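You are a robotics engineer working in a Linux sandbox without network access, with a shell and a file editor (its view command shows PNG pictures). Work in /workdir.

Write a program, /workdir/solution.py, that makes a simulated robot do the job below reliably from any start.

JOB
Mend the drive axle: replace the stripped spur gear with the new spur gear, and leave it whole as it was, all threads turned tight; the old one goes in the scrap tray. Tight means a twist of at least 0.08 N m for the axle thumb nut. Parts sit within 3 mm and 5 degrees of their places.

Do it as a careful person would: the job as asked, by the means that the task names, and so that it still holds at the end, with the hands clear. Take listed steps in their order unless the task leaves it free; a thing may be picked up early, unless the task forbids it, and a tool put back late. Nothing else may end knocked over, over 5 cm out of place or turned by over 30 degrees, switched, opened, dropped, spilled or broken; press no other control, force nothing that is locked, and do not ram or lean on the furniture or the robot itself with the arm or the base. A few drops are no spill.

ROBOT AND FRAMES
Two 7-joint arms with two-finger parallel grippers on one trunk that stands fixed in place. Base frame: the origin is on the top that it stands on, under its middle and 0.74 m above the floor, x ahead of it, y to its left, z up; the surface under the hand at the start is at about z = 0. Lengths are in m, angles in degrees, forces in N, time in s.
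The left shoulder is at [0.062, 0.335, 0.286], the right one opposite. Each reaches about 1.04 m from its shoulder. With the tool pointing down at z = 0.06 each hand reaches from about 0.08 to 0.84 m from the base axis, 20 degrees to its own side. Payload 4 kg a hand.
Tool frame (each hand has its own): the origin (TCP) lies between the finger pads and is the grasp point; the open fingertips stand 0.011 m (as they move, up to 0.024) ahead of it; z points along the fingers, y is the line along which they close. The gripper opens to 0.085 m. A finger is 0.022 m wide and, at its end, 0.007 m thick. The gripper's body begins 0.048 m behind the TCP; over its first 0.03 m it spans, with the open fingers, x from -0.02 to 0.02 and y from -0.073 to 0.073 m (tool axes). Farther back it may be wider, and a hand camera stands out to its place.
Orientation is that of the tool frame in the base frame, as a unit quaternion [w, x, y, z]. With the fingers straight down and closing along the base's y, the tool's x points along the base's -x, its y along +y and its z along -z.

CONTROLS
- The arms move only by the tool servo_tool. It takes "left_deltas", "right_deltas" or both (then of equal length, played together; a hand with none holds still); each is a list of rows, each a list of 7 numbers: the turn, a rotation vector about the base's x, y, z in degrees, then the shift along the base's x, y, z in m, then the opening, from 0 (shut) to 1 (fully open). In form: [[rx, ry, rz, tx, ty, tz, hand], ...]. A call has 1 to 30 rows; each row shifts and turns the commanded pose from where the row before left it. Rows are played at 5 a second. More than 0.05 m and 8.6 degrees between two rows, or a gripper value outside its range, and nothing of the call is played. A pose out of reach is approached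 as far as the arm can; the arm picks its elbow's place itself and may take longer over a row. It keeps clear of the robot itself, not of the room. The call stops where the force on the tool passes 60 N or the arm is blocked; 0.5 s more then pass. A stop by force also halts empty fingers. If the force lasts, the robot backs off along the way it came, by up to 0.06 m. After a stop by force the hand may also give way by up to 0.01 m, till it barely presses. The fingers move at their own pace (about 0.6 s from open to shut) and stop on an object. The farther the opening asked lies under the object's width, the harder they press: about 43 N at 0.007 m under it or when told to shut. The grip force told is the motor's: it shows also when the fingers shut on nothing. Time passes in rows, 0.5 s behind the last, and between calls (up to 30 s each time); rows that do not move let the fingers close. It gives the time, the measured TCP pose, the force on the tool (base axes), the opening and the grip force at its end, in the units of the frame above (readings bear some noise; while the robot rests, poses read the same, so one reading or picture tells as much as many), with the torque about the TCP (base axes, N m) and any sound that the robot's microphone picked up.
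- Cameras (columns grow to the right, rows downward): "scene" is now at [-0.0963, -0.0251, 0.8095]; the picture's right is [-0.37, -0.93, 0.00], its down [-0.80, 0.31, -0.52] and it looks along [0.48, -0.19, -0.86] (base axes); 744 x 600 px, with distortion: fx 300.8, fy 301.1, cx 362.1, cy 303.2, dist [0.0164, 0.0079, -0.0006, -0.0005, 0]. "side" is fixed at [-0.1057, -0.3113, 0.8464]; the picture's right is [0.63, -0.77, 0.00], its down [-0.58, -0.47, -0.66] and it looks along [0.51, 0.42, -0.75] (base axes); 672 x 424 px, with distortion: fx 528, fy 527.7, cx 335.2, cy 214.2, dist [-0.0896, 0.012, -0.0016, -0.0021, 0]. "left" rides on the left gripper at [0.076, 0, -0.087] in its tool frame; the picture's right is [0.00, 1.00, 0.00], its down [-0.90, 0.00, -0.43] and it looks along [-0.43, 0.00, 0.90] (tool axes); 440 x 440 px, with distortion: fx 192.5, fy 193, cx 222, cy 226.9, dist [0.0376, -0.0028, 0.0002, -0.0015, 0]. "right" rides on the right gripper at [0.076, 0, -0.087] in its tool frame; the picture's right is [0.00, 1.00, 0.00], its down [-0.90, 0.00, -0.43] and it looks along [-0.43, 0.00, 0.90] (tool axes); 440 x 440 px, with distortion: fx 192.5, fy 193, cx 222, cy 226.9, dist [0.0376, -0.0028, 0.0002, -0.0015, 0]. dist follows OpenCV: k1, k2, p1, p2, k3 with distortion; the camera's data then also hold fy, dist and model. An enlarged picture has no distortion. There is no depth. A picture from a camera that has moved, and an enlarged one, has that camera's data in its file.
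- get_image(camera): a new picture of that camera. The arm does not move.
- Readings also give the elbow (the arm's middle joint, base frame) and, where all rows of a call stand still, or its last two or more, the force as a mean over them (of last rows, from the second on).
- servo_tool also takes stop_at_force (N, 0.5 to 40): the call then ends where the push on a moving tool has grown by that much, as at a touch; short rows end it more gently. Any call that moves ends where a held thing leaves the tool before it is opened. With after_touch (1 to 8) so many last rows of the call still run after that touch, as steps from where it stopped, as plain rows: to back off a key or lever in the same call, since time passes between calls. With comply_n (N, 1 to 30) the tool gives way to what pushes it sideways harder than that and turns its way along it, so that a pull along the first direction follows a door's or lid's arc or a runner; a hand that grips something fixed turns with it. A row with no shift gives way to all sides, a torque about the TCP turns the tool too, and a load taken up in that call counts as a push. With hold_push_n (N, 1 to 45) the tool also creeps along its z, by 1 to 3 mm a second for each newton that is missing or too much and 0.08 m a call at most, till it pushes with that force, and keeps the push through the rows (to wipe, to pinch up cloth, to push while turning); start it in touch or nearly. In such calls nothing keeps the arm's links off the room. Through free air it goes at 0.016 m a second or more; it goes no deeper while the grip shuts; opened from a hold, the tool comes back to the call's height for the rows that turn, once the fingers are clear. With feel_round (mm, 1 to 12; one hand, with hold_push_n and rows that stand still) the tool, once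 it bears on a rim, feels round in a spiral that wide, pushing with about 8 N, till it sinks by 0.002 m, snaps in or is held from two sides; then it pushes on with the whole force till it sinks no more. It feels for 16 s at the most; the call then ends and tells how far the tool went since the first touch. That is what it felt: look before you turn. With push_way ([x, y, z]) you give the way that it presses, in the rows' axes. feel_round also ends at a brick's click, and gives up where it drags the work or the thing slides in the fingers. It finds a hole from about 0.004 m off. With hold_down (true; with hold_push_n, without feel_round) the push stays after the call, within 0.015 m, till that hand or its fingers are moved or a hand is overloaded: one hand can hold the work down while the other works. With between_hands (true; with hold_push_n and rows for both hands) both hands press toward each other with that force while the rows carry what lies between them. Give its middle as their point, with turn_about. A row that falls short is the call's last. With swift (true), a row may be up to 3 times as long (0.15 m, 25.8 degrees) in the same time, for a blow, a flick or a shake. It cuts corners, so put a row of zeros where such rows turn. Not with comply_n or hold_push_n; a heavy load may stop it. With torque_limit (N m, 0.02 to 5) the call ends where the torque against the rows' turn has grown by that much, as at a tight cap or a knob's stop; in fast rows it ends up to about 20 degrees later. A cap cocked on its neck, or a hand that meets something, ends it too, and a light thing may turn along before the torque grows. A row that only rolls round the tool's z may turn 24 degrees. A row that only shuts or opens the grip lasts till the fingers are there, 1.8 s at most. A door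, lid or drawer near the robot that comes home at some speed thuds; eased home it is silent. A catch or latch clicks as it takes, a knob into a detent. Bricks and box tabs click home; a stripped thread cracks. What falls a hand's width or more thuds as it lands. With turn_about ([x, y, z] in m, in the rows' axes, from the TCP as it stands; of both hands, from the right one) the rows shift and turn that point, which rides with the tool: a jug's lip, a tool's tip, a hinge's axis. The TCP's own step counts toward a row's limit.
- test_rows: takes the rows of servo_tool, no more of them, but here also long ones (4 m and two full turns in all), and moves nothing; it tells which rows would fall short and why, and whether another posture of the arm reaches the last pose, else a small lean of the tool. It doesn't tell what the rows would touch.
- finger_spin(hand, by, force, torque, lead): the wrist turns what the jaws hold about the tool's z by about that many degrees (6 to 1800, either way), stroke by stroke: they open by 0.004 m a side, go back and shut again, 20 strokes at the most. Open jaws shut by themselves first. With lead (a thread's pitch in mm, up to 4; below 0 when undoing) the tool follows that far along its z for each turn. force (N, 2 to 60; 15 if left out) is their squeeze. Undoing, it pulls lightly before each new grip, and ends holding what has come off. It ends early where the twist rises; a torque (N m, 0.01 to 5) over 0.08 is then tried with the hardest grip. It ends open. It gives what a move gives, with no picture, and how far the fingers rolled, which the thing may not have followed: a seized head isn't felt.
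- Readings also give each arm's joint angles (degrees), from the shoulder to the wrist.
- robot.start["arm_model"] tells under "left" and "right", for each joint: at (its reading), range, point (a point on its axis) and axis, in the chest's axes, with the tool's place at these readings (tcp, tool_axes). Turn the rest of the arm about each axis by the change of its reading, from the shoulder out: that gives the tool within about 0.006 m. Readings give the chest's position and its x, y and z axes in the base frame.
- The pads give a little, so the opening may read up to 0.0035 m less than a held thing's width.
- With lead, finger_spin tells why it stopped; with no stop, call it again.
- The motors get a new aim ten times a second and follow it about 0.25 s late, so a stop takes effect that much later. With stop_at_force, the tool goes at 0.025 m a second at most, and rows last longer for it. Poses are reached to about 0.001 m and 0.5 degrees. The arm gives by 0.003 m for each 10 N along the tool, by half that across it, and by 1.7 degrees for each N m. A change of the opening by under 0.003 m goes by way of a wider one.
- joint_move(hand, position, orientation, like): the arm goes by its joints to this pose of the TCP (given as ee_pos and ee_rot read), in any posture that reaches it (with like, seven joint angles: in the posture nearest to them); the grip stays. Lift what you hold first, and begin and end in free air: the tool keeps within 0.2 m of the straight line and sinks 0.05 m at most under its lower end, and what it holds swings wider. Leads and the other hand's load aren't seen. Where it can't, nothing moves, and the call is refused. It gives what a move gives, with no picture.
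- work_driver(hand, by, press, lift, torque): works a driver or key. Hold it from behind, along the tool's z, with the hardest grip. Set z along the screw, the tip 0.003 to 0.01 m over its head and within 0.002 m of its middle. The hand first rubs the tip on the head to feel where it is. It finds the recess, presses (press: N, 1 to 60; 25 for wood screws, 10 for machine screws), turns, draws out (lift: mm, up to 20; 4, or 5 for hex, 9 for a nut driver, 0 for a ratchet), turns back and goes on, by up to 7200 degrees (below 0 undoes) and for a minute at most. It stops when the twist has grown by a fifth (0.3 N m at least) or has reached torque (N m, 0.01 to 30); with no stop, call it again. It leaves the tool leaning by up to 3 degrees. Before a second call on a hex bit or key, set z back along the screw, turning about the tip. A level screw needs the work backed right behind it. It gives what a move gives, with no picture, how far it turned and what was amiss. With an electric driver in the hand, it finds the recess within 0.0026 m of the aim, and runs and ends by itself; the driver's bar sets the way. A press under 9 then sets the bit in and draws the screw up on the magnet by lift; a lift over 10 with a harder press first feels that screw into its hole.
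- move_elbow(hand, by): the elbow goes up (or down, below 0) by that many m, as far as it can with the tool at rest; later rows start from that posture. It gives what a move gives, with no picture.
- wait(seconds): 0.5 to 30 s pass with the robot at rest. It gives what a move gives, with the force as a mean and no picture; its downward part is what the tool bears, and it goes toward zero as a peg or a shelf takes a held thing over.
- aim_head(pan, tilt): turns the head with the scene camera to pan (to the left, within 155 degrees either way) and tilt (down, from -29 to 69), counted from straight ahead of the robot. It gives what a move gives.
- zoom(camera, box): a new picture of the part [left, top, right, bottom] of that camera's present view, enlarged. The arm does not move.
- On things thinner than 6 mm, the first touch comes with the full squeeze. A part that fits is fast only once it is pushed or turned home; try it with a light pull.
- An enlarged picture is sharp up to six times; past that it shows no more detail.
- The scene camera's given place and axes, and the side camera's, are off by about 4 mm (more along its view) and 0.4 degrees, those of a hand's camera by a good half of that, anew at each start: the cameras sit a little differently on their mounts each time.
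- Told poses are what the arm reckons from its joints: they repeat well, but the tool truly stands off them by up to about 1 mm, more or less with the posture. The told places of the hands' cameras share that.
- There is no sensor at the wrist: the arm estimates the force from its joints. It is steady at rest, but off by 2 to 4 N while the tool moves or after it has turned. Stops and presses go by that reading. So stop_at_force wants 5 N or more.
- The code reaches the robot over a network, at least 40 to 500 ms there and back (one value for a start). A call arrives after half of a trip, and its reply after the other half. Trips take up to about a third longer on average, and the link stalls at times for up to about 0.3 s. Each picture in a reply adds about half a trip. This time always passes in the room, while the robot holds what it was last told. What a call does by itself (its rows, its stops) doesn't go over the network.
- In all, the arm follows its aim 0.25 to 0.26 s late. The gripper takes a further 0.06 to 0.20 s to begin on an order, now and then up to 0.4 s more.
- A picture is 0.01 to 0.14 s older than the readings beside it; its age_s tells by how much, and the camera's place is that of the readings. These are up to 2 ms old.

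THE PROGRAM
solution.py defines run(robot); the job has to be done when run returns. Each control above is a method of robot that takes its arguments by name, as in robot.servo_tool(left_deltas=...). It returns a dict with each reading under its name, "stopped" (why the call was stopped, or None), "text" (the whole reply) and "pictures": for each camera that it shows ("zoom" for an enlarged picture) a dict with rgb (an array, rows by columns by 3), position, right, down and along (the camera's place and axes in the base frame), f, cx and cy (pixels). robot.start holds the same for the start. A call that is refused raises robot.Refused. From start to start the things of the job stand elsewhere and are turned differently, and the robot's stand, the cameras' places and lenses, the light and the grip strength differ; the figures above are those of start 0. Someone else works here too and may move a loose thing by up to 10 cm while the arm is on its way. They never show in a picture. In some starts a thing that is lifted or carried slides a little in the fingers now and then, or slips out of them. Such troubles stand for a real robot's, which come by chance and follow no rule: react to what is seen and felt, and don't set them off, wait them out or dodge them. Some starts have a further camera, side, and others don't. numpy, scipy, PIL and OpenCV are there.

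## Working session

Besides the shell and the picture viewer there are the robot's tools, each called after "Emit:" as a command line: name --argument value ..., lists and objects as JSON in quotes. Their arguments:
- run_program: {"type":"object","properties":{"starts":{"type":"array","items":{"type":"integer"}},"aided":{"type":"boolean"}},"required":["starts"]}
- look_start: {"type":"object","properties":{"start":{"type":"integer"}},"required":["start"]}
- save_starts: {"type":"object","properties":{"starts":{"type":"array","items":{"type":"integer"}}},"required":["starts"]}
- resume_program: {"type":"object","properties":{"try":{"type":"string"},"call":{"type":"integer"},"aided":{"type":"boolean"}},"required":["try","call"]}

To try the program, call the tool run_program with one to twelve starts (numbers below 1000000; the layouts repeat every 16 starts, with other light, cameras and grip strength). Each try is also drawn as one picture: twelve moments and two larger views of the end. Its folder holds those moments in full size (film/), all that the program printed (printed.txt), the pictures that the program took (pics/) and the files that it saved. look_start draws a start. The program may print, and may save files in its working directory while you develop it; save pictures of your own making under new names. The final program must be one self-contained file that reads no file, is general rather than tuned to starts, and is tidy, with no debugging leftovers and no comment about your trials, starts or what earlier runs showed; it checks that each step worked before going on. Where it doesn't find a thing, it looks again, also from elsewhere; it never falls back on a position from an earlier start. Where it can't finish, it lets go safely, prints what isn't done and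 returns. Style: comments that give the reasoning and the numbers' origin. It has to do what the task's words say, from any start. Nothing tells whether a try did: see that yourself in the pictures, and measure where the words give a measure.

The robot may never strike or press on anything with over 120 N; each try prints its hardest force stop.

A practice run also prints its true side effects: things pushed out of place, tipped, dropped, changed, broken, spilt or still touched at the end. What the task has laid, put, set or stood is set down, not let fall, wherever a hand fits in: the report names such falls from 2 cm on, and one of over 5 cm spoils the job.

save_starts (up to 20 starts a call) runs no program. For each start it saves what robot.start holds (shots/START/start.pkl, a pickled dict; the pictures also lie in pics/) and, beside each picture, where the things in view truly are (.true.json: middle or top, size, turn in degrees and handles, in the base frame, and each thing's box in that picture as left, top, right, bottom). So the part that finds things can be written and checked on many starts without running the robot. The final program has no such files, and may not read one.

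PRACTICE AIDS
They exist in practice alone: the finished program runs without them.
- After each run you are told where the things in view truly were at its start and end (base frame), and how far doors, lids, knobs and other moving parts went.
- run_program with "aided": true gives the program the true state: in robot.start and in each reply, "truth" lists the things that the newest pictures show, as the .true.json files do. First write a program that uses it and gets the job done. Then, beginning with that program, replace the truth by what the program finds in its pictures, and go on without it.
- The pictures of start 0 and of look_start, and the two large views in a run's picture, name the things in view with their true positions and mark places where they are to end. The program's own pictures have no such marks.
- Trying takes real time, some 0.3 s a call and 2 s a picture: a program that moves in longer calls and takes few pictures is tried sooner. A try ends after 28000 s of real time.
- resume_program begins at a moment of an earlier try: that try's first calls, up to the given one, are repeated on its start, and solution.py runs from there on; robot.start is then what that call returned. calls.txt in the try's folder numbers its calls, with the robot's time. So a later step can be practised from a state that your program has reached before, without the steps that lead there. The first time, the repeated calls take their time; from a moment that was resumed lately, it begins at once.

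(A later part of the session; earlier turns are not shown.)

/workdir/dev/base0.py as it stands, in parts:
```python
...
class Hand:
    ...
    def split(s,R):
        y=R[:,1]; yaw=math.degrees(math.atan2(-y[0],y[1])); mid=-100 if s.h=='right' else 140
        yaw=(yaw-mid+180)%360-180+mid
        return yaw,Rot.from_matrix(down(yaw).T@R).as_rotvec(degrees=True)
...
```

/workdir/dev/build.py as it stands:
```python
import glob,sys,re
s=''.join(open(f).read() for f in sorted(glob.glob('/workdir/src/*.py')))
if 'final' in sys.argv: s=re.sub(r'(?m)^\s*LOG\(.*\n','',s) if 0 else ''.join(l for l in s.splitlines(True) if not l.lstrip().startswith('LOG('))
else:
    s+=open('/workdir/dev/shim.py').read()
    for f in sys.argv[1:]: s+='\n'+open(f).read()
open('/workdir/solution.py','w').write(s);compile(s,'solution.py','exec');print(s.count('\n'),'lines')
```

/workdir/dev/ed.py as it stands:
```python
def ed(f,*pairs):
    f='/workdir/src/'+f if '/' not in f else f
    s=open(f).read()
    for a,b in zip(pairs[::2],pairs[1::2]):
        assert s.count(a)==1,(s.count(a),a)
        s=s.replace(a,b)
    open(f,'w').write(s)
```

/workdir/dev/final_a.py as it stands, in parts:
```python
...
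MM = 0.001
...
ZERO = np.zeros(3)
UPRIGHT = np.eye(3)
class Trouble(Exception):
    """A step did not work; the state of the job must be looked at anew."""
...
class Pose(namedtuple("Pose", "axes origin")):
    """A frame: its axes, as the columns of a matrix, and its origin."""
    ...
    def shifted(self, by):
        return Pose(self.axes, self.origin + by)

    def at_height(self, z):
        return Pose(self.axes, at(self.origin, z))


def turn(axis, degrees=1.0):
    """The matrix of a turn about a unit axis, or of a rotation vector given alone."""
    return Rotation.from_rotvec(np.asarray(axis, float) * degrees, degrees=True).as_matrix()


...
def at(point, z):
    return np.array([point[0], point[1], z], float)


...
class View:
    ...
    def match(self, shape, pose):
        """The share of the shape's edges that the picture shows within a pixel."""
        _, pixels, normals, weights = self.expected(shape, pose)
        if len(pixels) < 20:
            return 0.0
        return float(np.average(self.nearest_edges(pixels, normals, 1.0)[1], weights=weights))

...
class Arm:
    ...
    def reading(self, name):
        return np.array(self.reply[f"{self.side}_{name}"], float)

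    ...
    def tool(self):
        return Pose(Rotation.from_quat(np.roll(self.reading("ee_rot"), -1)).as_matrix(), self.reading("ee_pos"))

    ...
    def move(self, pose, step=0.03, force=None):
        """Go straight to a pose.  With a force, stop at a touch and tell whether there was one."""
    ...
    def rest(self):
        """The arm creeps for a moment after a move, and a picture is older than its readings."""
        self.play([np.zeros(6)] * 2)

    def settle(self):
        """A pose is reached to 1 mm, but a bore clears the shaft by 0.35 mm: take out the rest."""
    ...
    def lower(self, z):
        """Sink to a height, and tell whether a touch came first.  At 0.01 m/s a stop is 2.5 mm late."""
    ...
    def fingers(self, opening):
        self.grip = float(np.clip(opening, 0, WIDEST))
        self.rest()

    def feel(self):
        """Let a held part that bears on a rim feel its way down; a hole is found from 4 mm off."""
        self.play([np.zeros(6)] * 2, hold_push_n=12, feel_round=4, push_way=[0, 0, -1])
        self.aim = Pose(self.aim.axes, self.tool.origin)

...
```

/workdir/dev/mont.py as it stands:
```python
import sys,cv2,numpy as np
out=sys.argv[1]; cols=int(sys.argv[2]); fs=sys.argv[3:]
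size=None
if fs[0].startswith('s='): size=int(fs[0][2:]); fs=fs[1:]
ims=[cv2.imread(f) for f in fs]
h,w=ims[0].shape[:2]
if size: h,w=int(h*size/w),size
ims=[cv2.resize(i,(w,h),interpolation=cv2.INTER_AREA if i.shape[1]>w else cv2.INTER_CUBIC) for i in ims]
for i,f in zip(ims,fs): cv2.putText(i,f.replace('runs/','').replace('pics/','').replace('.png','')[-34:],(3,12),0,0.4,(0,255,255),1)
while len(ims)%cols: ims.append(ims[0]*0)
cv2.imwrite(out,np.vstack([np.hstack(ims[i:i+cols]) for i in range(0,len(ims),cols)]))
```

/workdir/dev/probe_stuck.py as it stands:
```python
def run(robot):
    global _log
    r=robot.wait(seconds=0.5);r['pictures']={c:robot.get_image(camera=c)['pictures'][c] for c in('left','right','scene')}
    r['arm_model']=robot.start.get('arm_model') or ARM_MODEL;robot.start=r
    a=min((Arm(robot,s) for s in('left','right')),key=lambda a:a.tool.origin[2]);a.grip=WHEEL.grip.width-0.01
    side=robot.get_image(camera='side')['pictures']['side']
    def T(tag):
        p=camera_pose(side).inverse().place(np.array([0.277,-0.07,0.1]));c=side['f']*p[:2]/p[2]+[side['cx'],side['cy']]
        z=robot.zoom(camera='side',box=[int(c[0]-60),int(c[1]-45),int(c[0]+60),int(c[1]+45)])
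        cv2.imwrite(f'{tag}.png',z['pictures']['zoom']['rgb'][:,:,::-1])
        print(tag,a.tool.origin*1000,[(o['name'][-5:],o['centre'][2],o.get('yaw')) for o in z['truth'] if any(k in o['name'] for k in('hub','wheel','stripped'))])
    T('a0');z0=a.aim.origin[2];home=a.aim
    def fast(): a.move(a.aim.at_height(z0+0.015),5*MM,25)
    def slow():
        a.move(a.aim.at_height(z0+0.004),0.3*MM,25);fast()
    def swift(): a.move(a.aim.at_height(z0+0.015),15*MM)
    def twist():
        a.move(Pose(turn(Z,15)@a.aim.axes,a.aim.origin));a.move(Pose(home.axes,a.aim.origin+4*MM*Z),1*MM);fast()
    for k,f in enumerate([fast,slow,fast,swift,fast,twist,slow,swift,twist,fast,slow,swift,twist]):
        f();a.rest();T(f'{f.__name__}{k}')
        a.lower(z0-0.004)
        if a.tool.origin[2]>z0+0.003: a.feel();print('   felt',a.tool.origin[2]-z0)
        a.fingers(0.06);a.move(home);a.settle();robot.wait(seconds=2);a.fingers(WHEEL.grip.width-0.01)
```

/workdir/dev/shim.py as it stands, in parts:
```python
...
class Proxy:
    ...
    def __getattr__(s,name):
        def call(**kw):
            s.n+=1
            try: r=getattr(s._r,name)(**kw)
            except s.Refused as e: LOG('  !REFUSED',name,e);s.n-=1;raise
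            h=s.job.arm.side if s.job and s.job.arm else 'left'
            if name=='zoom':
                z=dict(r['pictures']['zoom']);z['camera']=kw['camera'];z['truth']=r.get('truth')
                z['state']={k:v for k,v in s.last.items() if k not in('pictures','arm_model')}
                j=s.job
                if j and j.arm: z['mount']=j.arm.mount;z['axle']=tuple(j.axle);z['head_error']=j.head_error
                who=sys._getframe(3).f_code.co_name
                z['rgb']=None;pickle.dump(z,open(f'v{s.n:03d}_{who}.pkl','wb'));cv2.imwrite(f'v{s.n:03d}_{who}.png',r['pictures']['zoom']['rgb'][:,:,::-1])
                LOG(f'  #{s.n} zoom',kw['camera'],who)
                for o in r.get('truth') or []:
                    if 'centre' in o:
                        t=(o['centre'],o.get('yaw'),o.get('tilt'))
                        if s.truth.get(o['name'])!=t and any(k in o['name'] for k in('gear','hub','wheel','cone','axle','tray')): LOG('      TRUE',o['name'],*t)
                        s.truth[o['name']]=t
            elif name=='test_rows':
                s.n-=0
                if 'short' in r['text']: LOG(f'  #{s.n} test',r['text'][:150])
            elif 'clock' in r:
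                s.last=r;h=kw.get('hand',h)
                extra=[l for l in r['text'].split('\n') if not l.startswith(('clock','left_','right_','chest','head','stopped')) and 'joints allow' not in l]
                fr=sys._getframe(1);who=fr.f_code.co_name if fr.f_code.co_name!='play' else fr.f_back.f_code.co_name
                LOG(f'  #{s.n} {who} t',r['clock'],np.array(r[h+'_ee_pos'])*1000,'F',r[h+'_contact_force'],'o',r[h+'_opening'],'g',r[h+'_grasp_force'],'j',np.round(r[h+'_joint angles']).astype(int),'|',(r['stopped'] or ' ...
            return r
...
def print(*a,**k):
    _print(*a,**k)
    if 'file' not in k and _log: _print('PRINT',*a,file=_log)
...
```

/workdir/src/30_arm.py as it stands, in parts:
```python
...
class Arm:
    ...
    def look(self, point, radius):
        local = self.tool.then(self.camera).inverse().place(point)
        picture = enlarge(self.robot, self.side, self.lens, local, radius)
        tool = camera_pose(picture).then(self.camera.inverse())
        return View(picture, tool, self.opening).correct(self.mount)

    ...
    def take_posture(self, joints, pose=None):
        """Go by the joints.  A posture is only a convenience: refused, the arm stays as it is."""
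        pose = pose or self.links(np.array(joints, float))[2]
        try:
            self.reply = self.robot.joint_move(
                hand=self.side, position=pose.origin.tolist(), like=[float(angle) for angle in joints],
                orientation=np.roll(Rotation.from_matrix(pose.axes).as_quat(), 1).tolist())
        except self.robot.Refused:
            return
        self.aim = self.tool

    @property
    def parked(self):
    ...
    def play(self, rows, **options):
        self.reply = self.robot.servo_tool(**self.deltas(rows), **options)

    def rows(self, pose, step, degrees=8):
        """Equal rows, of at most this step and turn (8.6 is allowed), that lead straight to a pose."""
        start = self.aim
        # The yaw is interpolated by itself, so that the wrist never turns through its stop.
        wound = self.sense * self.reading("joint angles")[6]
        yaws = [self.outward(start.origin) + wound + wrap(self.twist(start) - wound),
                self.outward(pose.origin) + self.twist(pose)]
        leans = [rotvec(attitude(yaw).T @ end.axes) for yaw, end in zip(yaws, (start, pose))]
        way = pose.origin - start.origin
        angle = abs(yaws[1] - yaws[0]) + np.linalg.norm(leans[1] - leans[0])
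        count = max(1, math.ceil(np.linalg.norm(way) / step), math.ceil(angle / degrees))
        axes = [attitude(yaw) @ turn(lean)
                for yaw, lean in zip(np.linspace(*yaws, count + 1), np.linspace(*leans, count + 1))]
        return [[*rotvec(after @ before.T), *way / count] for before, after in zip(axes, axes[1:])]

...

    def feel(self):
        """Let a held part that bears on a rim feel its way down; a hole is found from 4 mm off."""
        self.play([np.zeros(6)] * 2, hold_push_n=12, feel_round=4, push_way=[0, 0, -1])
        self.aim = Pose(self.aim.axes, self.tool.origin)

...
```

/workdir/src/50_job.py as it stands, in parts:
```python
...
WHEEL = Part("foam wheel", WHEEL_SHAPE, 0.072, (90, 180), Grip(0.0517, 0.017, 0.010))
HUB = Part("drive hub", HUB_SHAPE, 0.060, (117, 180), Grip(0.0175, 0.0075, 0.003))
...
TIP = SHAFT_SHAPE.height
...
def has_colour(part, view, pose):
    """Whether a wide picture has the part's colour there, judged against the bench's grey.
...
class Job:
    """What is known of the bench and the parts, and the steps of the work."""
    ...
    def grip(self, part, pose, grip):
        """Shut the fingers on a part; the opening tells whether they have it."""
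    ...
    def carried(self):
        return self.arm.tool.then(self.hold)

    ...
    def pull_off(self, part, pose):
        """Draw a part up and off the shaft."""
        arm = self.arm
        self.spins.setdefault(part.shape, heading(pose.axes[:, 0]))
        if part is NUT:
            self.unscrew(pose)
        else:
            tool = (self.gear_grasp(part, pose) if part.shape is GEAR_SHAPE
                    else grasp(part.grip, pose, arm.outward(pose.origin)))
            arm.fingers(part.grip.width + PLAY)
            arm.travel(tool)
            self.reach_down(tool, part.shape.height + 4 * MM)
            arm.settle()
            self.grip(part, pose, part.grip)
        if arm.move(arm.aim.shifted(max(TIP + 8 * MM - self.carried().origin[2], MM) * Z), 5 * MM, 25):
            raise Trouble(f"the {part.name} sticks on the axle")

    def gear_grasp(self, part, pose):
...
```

Emit:
resume_program --try "021_start268001" --call 109 --aided true

```text
start 268001: the program ran to its end; ended at 586 s after 147 calls; force stops 0; side effects: ax wheel is still touched; picture: runs/023_start268001/film.png
truly, at the start (base frame, m): new spur gear middle [0.275, -0.211, 0.005], turned 56.0 degrees; drive hub middle [0.277, -0.07, 0.07], turned -90.0 degrees; foam wheel middle [0.277, -0.07, 0.089], turned -90.0 degrees; thrust cone middle [0.277, -0.07, 0.109], turned -90.0 degrees; axle thumb nut middle [0.277, -0.07, 0.122], turned -90.0 degrees; stripped spur gear middle [0.277, -0.07, 0.055], turned -90.0 degrees; scrap top [0.297, 0.095, 0.004], turned -87.0 degrees; scrap tray middle [0.297, 0.095, 0.013], turned -87.0 degrees; drive axle leaflet middle [0.512, -0.142, 0.133], turned -86.0 degrees; cross brace middle [0.362, 0.32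, 0.004], turned -85.0 degrees; bumper plate middle [0.414, 0.355, 0.004], turned -93.0 degrees; upper wishbone middle [0.28, 0.296, 0.004], turned -94.0 degrees; kingpin spring middle [0.352, 0.395, 0.006], turned -90.0 degrees
truly, at the end (base frame, m): new spur gear middle [0.275, -0.211, 0.005], turned 56.0 degrees; drive hub middle [0.277, -0.07, 0.069], turned -92.0 degrees; foam wheel middle [0.278, -0.069, 0.089], turned -92.0 degrees; thrust cone middle [0.201, -0.162, 0.007], turned -103.0 degrees; axle thumb nut middle [0.161, -0.094, 0.006], turned 133.0 degrees; stripped spur gear middle [0.277, -0.07, 0.055], turned -63.0 degrees; scrap top [0.297, 0.095, 0.004], turned -87.0 degrees; scrap tray middle [0.297, 0.095, 0.013], turned -87.0 degrees; drive axle leaflet middle [0.512, -0.142, 0.133], turned -86.0 degrees; upper wishbone middle [0.28, 0.296, 0.004], turned -94.0 degrees; cross brace middle [0.362, 0.32, 0.004], turned -85.0 degrees; lower wishbone middle [0.194, 0.326, 0.023], turned -87.0 degrees
a0 [278.4 -69.2 100. ] [('e hub', 0.069, -91.0), ('wheel', 0.089, -91.0), (' gear', 0.055, -90.0)]
fast0 [278.  -68.9 114.7] [('e hub', 0.083, -91.0), ('wheel', 0.104, -91.0), (' gear', 0.055, -90.0)]
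slow1 [278.2 -68.5 114.6] [('e hub', 0.083, -91.0), ('wheel', 0.103, -91.0), (' gear', 0.055, -90.0)]
   felt 0.0011999999999999927
fast2 [278.3 -69.5 114.9] [('e hub', 0.084, -90.0), ('wheel', 0.104, -90.0), (' gear', 0.055, -90.0)]
swift3 [278.1 -69.2 114.6] [('e hub', 0.079, -89.0), ('wheel', 0.104, -90.0), (' gear', 0.055, -90.0)]
fast4 [278.2 -69.2 114.7] [('e hub', 0.079, -90.0), ('wheel', 0.103, -90.0), (' gear', 0.055, -90.0)]
twist5 [277.7 -69.4 114.7] [('e hub', 0.069, -77.0), ('wheel', 0.104, -90.0), (' gear', 0.055, -82.0)]
slow6 [278.1 -69.3 114.5] [('e hub', 0.083, -78.0), ('wheel', 0.104, -91.0), (' gear', 0.055, -82.0)]
swift7 [278.5 -69.  114.8] [('e hub', 0.069, -82.0), ('wheel', 0.104, -91.0), (' gear', 0.055, -82.0)]
   felt 0.0
twist8 [278.  -68.9 114.9] [('e hub', 0.07, -89.0), ('wheel', 0.104, -91.0), (' gear', 0.055, -71.0)]
   felt 0.00019999999999999185
fast9 [278.  -68.9 114.3] [('e hub', 0.07, -94.0), ('wheel', 0.103, -92.0), (' gear', 0.055, -72.0)]
slow10 [278.  -68.7 114.9] [('e hub', 0.084, -92.0), ('wheel', 0.104, -92.0), (' gear', 0.055, -72.0)]
swift11 [278.3 -69.8 114.6] [('e hub', 0.084, -92.0), ('wheel', 0.104, -92.0), (' gear', 0.055, -72.0)]
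twist12 [278.1 -69.3 115.1] [('e hub', 0.084, -92.0), ('wheel', 0.104, -92.0), (' gear', 0.055, -63.0)]
```

```bash
cd /workdir; python - <<'E'
s=open('dev/probe_stuck.py').read()
s=s[:s.index("    T('a0')")]+'''    T('a0');z0=a.aim.origin[2];home=a.aim
    def fast(h): a.move(a.aim.at_height(z0+h),5*MM,25)
    def back(off):
        a.lower(z0-0.004)
        if a.tool.origin[2]>z0+0.003: a.feel();print('   felt',a.tool.origin[2]-z0)
        a.fingers(0.06);a.move(home.shifted(off));a.settle();robot.wait(seconds=2);a.fingers(WHEEL.grip.width-0.01)
    fast(0.010);a.rest();T('up10');robot.wait(seconds=5);T('wait')
    c=a.aim
    for dx,dy in((-0.7,0),(-1.4,0),(-2,0),(-1,-1),(-1,1),(0,0)):
        a.move(c.shifted(np.array([dx,dy,0])*MM));a.rest();T(f'side{dx}_{dy}');print('     F',a.reading('contact_force'))
    for k,off in enumerate([(-1,0),(-1,0),(-1,-0.5),(-2,0),(-3,0),(1,0),(-1,2),(-1,-2)]):
        back(np.array([*off,0])*MM);print('     F',a.reading('contact_force'));fast(0.015);a.rest();T(f'off{k}_{off[0]}_{off[1]}')
'''
s=s.replace("o['centre'][2],o.get('yaw'))","o['centre'],o.get('yaw'),o.get('tilt'))").replace(",'stripped'","")
open('dev/probe_stuck.py','w').write(s)
E
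python dev/build.py dev/probe_stuck.py
```

```text
1615 lines
```

Emit:
resume_program --try "021_start268001" --call 109 --aided true

```text
start 268001: the program ran to its end; ended at 509 s after 112 calls; force stops 0; side effects: ax wheel is still touched; picture: runs/024_start268001/film.png
truly, at the start (base frame, m): new spur gear middle [0.275, -0.211, 0.005], turned 56.0 degrees; drive hub middle [0.277, -0.07, 0.07], turned -90.0 degrees; foam wheel middle [0.277, -0.07, 0.089], turned -90.0 degrees; thrust cone middle [0.277, -0.07, 0.109], turned -90.0 degrees; axle thumb nut middle [0.277, -0.07, 0.122], turned -90.0 degrees; stripped spur gear middle [0.277, -0.07, 0.055], turned -90.0 degrees; scrap top [0.297, 0.095, 0.004], turned -87.0 degrees; scrap tray middle [0.297, 0.095, 0.013], turned -87.0 degrees; drive axle leaflet middle [0.512, -0.142, 0.133], turned -86.0 degrees; cross brace middle [0.362, 0.32, 0.004], turned -85.0 degrees; bumper plate middle [0.414, 0.355, 0.004], turned -93.0 degrees; upper wishbone middle [0.28, 0.296, 0.004], turned -94.0 degrees; kingpin spring middle [0.352, 0.395, 0.006], turned -90.0 degrees
truly, at the end (base frame, m): new spur gear middle [0.275, -0.211, 0.005], turned 56.0 degrees; drive hub middle [0.277, -0.07, 0.069], turned -91.0 degrees; foam wheel middle [0.277, -0.07, 0.104], turned -91.0 degrees; thrust cone middle [0.201, -0.162, 0.007], turned -103.0 degrees; axle thumb nut middle [0.161, -0.094, 0.006], turned 133.0 degrees; stripped spur gear middle [0.277, -0.07, 0.055], turned -89.0 degrees; scrap top [0.297, 0.095, 0.004], turned -87.0 degrees; scrap tray middle [0.297, 0.095, 0.013], turned -87.0 degrees; drive axle leaflet middle [0.512, -0.142, 0.133], turned -86.0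 degrees; upper wishbone middle [0.28, 0.296, 0.004], turned -94.0 degrees; cross brace middle [0.362, 0.32, 0.004], turned -85.0 degrees; lower wishbone middle [0.194, 0.326, 0.023], turned -87.0 degrees
a0 [278.4 -69.2 100. ] [('e hub', [0.277, -0.07, 0.069], -91.0, 0), ('wheel', [0.278, -0.07, 0.089], -91.0, 0)]
up10 [277.9 -68.9 109.8] [('e hub', [0.277, -0.07, 0.078], -91.0, 0), ('wheel', [0.278, -0.069, 0.099], -91.0, 0)]
wait [277.9 -68.9 109.8] [('e hub', [0.277, -0.07, 0.078], -91.0, 1), ('wheel', [0.278, -0.069, 0.099], -91.0, 0)]
side-0.7_0 [277.9 -68.9 109.9] [('e hub', [0.277, -0.07, 0.078], -91.0, 1), ('wheel', [0.278, -0.069, 0.099], -91.0, 0)]
     F [-1.1  0.  -3.7]
side-1.4_0 [276.8 -69.1 109.8] [('e hub', [0.277, -0.07, 0.07], -92.0, 0), ('wheel', [0.277, -0.069, 0.099], -91.0, 0)]
     F [-1.1  1.2 -2.7]
side-2_0 [276.8 -69.1 109.8] [('e hub', [0.277, -0.07, 0.07], -92.0, 0), ('wheel', [0.277, -0.069, 0.099], -91.0, 0)]
     F [-1.3  0.9 -2.4]
side-1_-1 [277.  -69.9 109.6] [('e hub', [0.277, -0.07, 0.07], -92.0, 0), ('wheel', [0.277, -0.07, 0.099], -91.0, 0)]
     F [-0.2  1.4 -2.2]
side-1_1 [277.1 -68.  110.5] [('e hub', [0.277, -0.07, 0.07], -92.0, 0), ('wheel', [0.277, -0.068, 0.1], -91.0, 0)]
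     F [-0.8  0.8 -1.7]
side0_0 [277.9 -68.9 110.4] [('e hub', [0.277, -0.07, 0.07], -92.0, 0), ('wheel', [0.278, -0.069, 0.1], -91.0, 0)]
     F [ 0.7  0.6 -1.3]
     F [-2.1 -1.6 -0.1]
off0_-1_0 [277.  -69.2 114.4] [('e hub', [0.277, -0.07, 0.069], -92.0, 0), ('wheel', [0.277, -0.07, 0.103], -90.0, 1)]
     F [1.8 0.3 5.2]
off1_-1_0 [277.5 -69.  114.9] [('e hub', [0.277, -0.07, 0.069], -93.0, 0), ('wheel', [0.278, -0.07, 0.104], -90.0, 1)]
   felt -0.000800000000000009
     F [-1.1 -0.4  1.4]
off2_-1_-0.5 [277.1 -69.7 115.3] [('e hub', [0.277, -0.07, 0.069], -91.0, 0), ('wheel', [0.277, -0.071, 0.104], -91.0, 0)]
   felt 0.0
     F [ 0.6 -1.6  2. ]
off3_-2_0 [276.4 -69.2 115. ] [('e hub', [0.277, -0.07, 0.069], -89.0, 0), ('wheel', [0.277, -0.07, 0.104], -91.0, 0)]
     F [0.8 0.2 4.7]
off4_-3_0 [275.6 -69.  113.8] [('e hub', [0.276, -0.07, 0.082], -86.0, 0), ('wheel', [0.276, -0.07, 0.102], -91.0, 0)]
     F [-1.3 -2.8  2.1]
off5_1_0 [278.7 -69.7 114.4] [('e hub', [0.277, -0.07, 0.083], -89.0, 2), ('wheel', [0.278, -0.069, 0.103], -91.0, 2)]
     F [ 2.2  0.8 -0.2]
off6_-1_2 [276.7 -66.8 114.8] [('e hub', [0.277, -0.07, 0.085], -91.0, 0), ('wheel', [0.278, -0.069, 0.104], -91.0, 0)]
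     F [-0.3 -1.1  2.3]
off7_-1_-2 [278.  -71.1 114.9] [('e hub', [0.277, -0.07, 0.069], -91.0, 0), ('wheel', [0.277, -0.07, 0.104], -91.0, 1)]
```

```bash
cd /workdir; fs=""; for r in runs/018_*; do n=$(grep -B3 -m1 "^hold foam" $r/log.txt | grep -o "#[0-9]* zoom" | tail -1 | tr -dc 0-9); fs="$fs $r/v$(printf %03d $n)_check_hold.png"; done; python dev/mont.py /tmp/m.png 6 s=240 $fs; echo $fs > /tmp/wheelpics; for r in runs/018_*; do echo "$r $(grep '^hold' $r/log.txt | sed 's/^hold \([a-z]* [a-z]*\) [0-9.]* \[ */\1 /; s/\].*//' | awk '{if(!s[$1$2]++) printf "%s %.1f,%.1f  ", $2,$3,$4}')"; done
```

```text
runs/018_start16 nut 0.6,0.0  cone -0.1,0.1  wheel 0.8,0.5  hub -0.2,0.1  gear -1.2,0.1  gear 0.1,0.1  
runs/018_start17 nut 0.1,1.1  cone 0.7,0.9  wheel 1.1,1.2  hub 0.6,1.0  gear 2.7,1.0  gear 0.6,1.0  
runs/018_start21 nut 0.1,0.0  cone -0.7,0.0  wheel -0.6,-0.2  hub -0.6,0.0  gear -2.2,-0.0  gear -0.4,0.0  
runs/018_start23 nut 0.1,0.7  cone 0.5,0.6  wheel 0.8,0.5  hub 1.3,0.5  gear 1.6,0.6  gear 0.6,0.6  
runs/018_start24 nut 0.7,1.0  cone 0.2,0.9  wheel -0.4,1.3  hub 0.8,0.9  gear 1.0,0.9  gear 1.6,0.8  
runs/018_start25 nut 0.5,-1.0  cone -1.3,-0.6  wheel -0.7,-0.7  hub -0.8,-0.6  gear 0.4,-0.6  gear -1.4,-0.6  
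runs/018_start26 nut -0.9,-0.7  cone -1.7,-0.6  wheel -1.2,-0.8  hub -2.0,-0.6  gear -3.2,-0.6  gear -0.9,-0.6  
runs/018_start27 nut 0.1,-0.5  cone 0.4,-0.5  wheel -1.0,-0.7  hub -0.8,-0.5  gear -2.3,-0.5  gear -1.2,-0.6  
runs/018_start28 nut 1.6,-0.1  cone 0.1,-0.2  wheel -0.4,-0.4  hub -0.2,-0.2  gear -2.6,-0.2  gear 0.7,-0.3  
runs/018_start29 nut -0.2,0.3  cone -1.6,0.3  wheel -1.5,0.5  hub -1.1,0.2  gear -3.0,0.3  gear -1.0,0.3  
runs/018_start30 nut 0.4,0.4  cone 0.1,0.4  wheel -0.0,0.6  hub -0.1,0.4  gear 2.1,0.5  gear 0.4,0.4  
runs/018_start31 nut 1.0,-0.3  cone -0.8,-0.3  wheel -0.5,-0.4  hub -0.2,-0.3  gear 1.6,-0.3  gear -0.5,-0.2  
```

View /tmp/m.png

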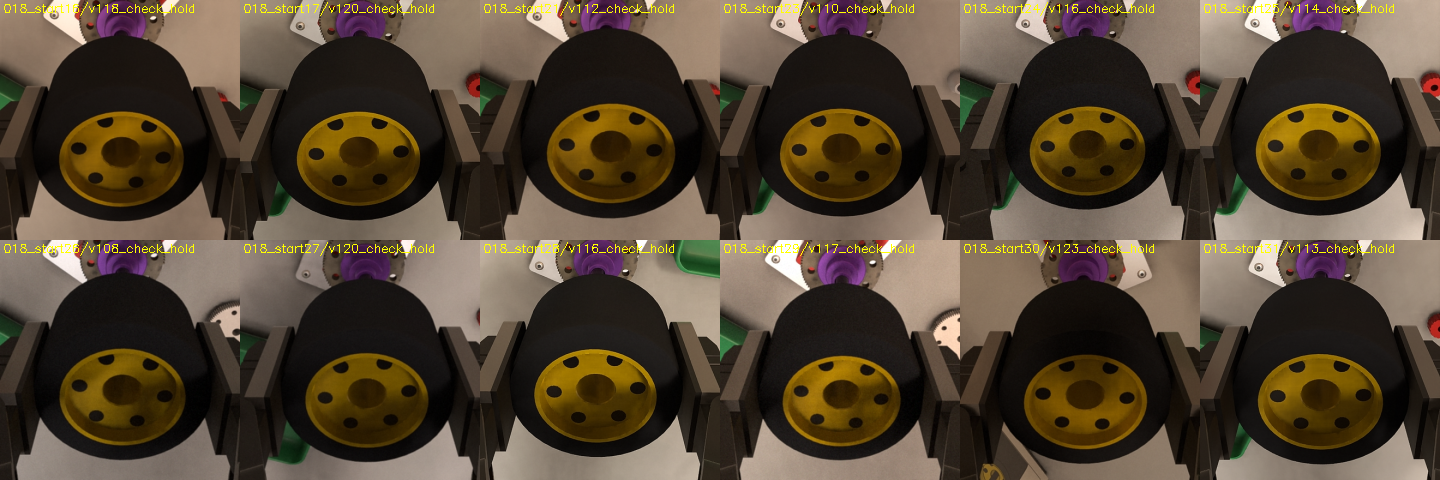

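```bash
cd /workdir; python - <<'E'
import sys; sys.path.insert(0,'dev')
from ed import ed
ed('30_arm.py',
'''    def rows(self, pose, step, degrees=8):
''','''    def give_up(self, why):
        """After a stop the robot goes on from where the tool is, so the aim must do the same."""
        self.aim = self.tool
        raise Trouble(f"the arm did not get there ({why})")

    def rows(self, pose, step, degrees=8):
''',
'''                self.aim = self.tool
                raise Trouble(f"the arm did not get there ({stopped})")
''','''                self.give_up(stopped)
''',
'''                self.aim = self.tool
                raise Trouble("the arm is not where it was sent")
''','''                self.give_up("it stands far off its aim")
''',
'''    def feel(self):
''','''    def stir(self):
        """Circle about the aim by 1.5 and then by 2.5 mm; the joints' friction swallows 0.5 mm of that."""
        circles = [radius * MM * turn(Z, angle) @ X for radius in (1.5, 2.5) for angle in range(0, 361, 30)]
        self.play([[*ZERO, *step] for step in np.diff([ZERO, *circles, ZERO], axis=0)])
        if self.reply["stopped"]:
            self.give_up(self.reply["stopped"])

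    def feel(self):
''')
ed('50_job.py',
'''        if arm.move(arm.aim.shifted(max(TIP + 8 * MM - self.carried().origin[2], MM) * Z), 5 * MM, 25):
            raise Trouble(f"the {part.name} sticks on the axle")
''','''        clear = arm.aim.shifted(max(TIP + 8 * MM - self.carried().origin[2], MM) * Z)
        if part is WHEEL:
            self.draw_off_hub(clear)
        else:
            self.draw(clear)

    def draw(self, tool):
        """Move the held part along the shaft, without forcing it."""
        if self.arm.move(tool, 5 * MM, 25):
            raise Trouble(f"the {self.held.name} sticks on the axle")

    def draw_off_hub(self, tool):
        """Held 1 mm off centre, the wheel drags the hub up with it by the hub's spigot.

        So it is stirred round just over that spigot, 7 mm long, and the hub slides back as the
        wheel passes the centre.  From the top, the camera sees whether the hub has stayed.
        """
        arm, hub = self.arm, self.axle.at_height(HUB.seat)
        low = arm.aim.shifted(0.01 * Z)
        for _ in range(4):
            self.draw(low)
            arm.stir()
            self.draw(tool)
            if has_colour(HUB, arm.look(hub.origin, 0.03), hub):
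                return
        raise Trouble("the hub comes up with the wheel")
''')
s=open('dev/probe_stuck.py').read()
s=s[:s.index("    T('a0')")]+'''    j=Job(robot);j.arm=a;j.held=WHEEL;j.axle=Pose(UPRIGHT,at(a.aim.origin,0));z0=a.aim.origin[2];home=a.aim
    def back(off):
        a.lower(z0-0.004)
        if a.tool.origin[2]>z0+0.003: a.feel()
        a.fingers(0.06);a.move(home.shifted(off));a.settle();a.fingers(WHEEL.grip.width-0.01)
    stir=a.stir;n=[0]
    def st():
        n[0]+=1;T(f'  pre{n[0]}')
        if n[0]>1: stir()
        T(f'  post{n[0]}')
    a.stir=st
    j.draw_off_hub(home.shifted(0.062*Z));T('top');a.move(home.shifted(0.015*Z),5*MM,10)
    for k,off in enumerate([(0,0),(-3,0),(1,0),(-1,2),(-3,-1),(1.5,1),(0,0)]):
        back(np.array([*off,0])*MM);j.draw(a.aim.shifted(0.01*Z));print(off);st()
'''
s=s.replace("o['centre'],o.get('yaw'),o.get('tilt'))","o['centre'][2])")
open('dev/probe_stuck.py','w').write(s)
E
python dev/build.py dev/probe_stuck.py
```

```text
1651 lines
```

Emit:
resume_program --try "021_start268001" --call 109 --aided true

```text
start 268001: the program ran to its end; ended at 533 s after 88 calls; force stops 0; side effects: ax wheel is still touched; picture: runs/025_start268001/film.png
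truly, at the start (base frame, m): new spur gear middle [0.275, -0.211, 0.005], turned 56.0 degrees; drive hub middle [0.277, -0.07, 0.07], turned -90.0 degrees; foam wheel middle [0.277, -0.07, 0.089], turned -90.0 degrees; thrust cone middle [0.277, -0.07, 0.109], turned -90.0 degrees; axle thumb nut middle [0.277, -0.07, 0.122], turned -90.0 degrees; stripped spur gear middle [0.277, -0.07, 0.055], turned -90.0 degrees; scrap top [0.297, 0.095, 0.004], turned -87.0 degrees; scrap tray middle [0.297, 0.095, 0.013], turned -87.0 degrees; drive axle leaflet middle [0.512, -0.142, 0.133], turned -86.0 degrees; cross brace middle [0.362, 0.32, 0.004], turned -85.0 degrees; bumper plate middle [0.414, 0.355, 0.004], turned -93.0 degrees; upper wishbone middle [0.28, 0.296, 0.004], turned -94.0 degrees; kingpin spring middle [0.352, 0.395, 0.006], turned -90.0 degrees
truly, at the end (base frame, m): new spur gear middle [0.275, -0.211, 0.005], turned 56.0 degrees; drive hub middle [0.277, -0.07, 0.069], turned -105.0 degrees; foam wheel middle [0.278, -0.069, 0.099], turned -91.0 degrees; thrust cone middle [0.201, -0.162, 0.007], turned -103.0 degrees; axle thumb nut middle [0.161, -0.094, 0.006], turned 133.0 degrees; stripped spur gear middle [0.277, -0.07, 0.055], turned -90.0 degrees; scrap top [0.297, 0.095, 0.004], turned -87.0 degrees; scrap tray middle [0.297, 0.095, 0.013], turned -87.0 degrees; drive axle leaflet middle [0.512, -0.142, 0.133], turned -86.0 degrees; upper wishbone middle [0.28, 0.296, 0.004], turned -94.0 degrees; cross brace middle [0.362, 0.32, 0.004], turned -85.0 degrees; lower wishbone middle [0.194, 0.326, 0.023], turned -87.0 degrees
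  pre1 [278.1 -69.2 110. ] [('e hub', 0.079), ('wheel', 0.099)]
  post1 [278.1 -69.2 110. ] [('e hub', 0.079), ('wheel', 0.099)]
  pre2 [278.  -68.9 109.8] [('e hub', 0.079), ('wheel', 0.099)]
  post2 [279.3 -69.2 110.1] [('e hub', 0.07), ('wheel', 0.099)]
top [278.6 -68.9 161.9] [('e hub', 0.07), ('wheel', 0.151)]
(0, 0)
  pre3 [278.5 -68.9 109.7] [('e hub', 0.078), ('wheel', 0.099)]
  post3 [279.  -68.8 109.6] [('e hub', 0.07), ('wheel', 0.098)]
(-3, 0)
  pre4 [275.4 -68.9 109.7] [('e hub', 0.079), ('wheel', 0.099)]
  post4 [275.5 -69.8 110.4] [('e hub', 0.07), ('wheel', 0.099)]
(1, 0)
  pre5 [278.8 -69.9 109.7] [('e hub', 0.079), ('wheel', 0.099)]
  post5 [279.7 -69.6 109.9] [('e hub', 0.07), ('wheel', 0.099)]
(-1, 2)
  pre6 [277.3 -67.  109.9] [('e hub', 0.079), ('wheel', 0.099)]
  post6 [278.1 -66.9 109.8] [('e hub', 0.07), ('wheel', 0.099)]
(-3, -1)
  pre7 [276.1 -69.9 109.3] [('e hub', 0.079), ('wheel', 0.098)]
  post7 [275.9 -70.3 109.9] [('e hub', 0.07), ('wheel', 0.099)]
(1.5, 1)
  pre8 [278.2 -69.2 109.1] [('e hub', 0.078), ('wheel', 0.098)]
  post8 [278.5 -69.7 109.3] [('e hub', 0.078), ('wheel', 0.098)]
(0, 0)
  pre9 [278.1 -69.2 110. ] [('e hub', 0.069), ('wheel', 0.099)]
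  post9 [279.  -68.9 110.4] [('e hub', 0.069), ('wheel', 0.099)]
```

```bash
cd /workdir; python dev/build.py; cat > dev/sumy.py <<'E'
import sys,re,glob
for r in sorted(glob.glob(f'/workdir/runs/{sys.argv[1]}_*')):
    L=open(r+'/log.txt').read().split('\n')
    def mn(p,lo=0.3):
        v=[(float(m.group(2)),m.group(1).split()[-1]) for l in L for m in [re.match(p,l)] if m]
        return ([x for x in sorted(v) if x[0]>lo] or [None])[0]
    pk=sorted((max(float(x) for x in re.findall(r'\((\d\.\d+),',l)),l[5:15]) for l in L if l.startswith('pick'))
    c=lambda s:sum(s in l for l in L)
    print(r.split('_')[-1],'feel',c(' feel t'),'spin',c(' spin t'),'stir',c(' stir t'),'sight',c('sighted'),'hold',mn(r'hold ([a-z ]+) (\d\.\d+)',0),'axle',mn(r'on_axle ([a-z ]+) (\d\.\d+)'),'pick',pk[:1],'retries',c('Trying again'))
E
df -h /workdir | tail -1
```

```text
1625 lines
/dev/vda        252G  3.7G   78G   5% /
```

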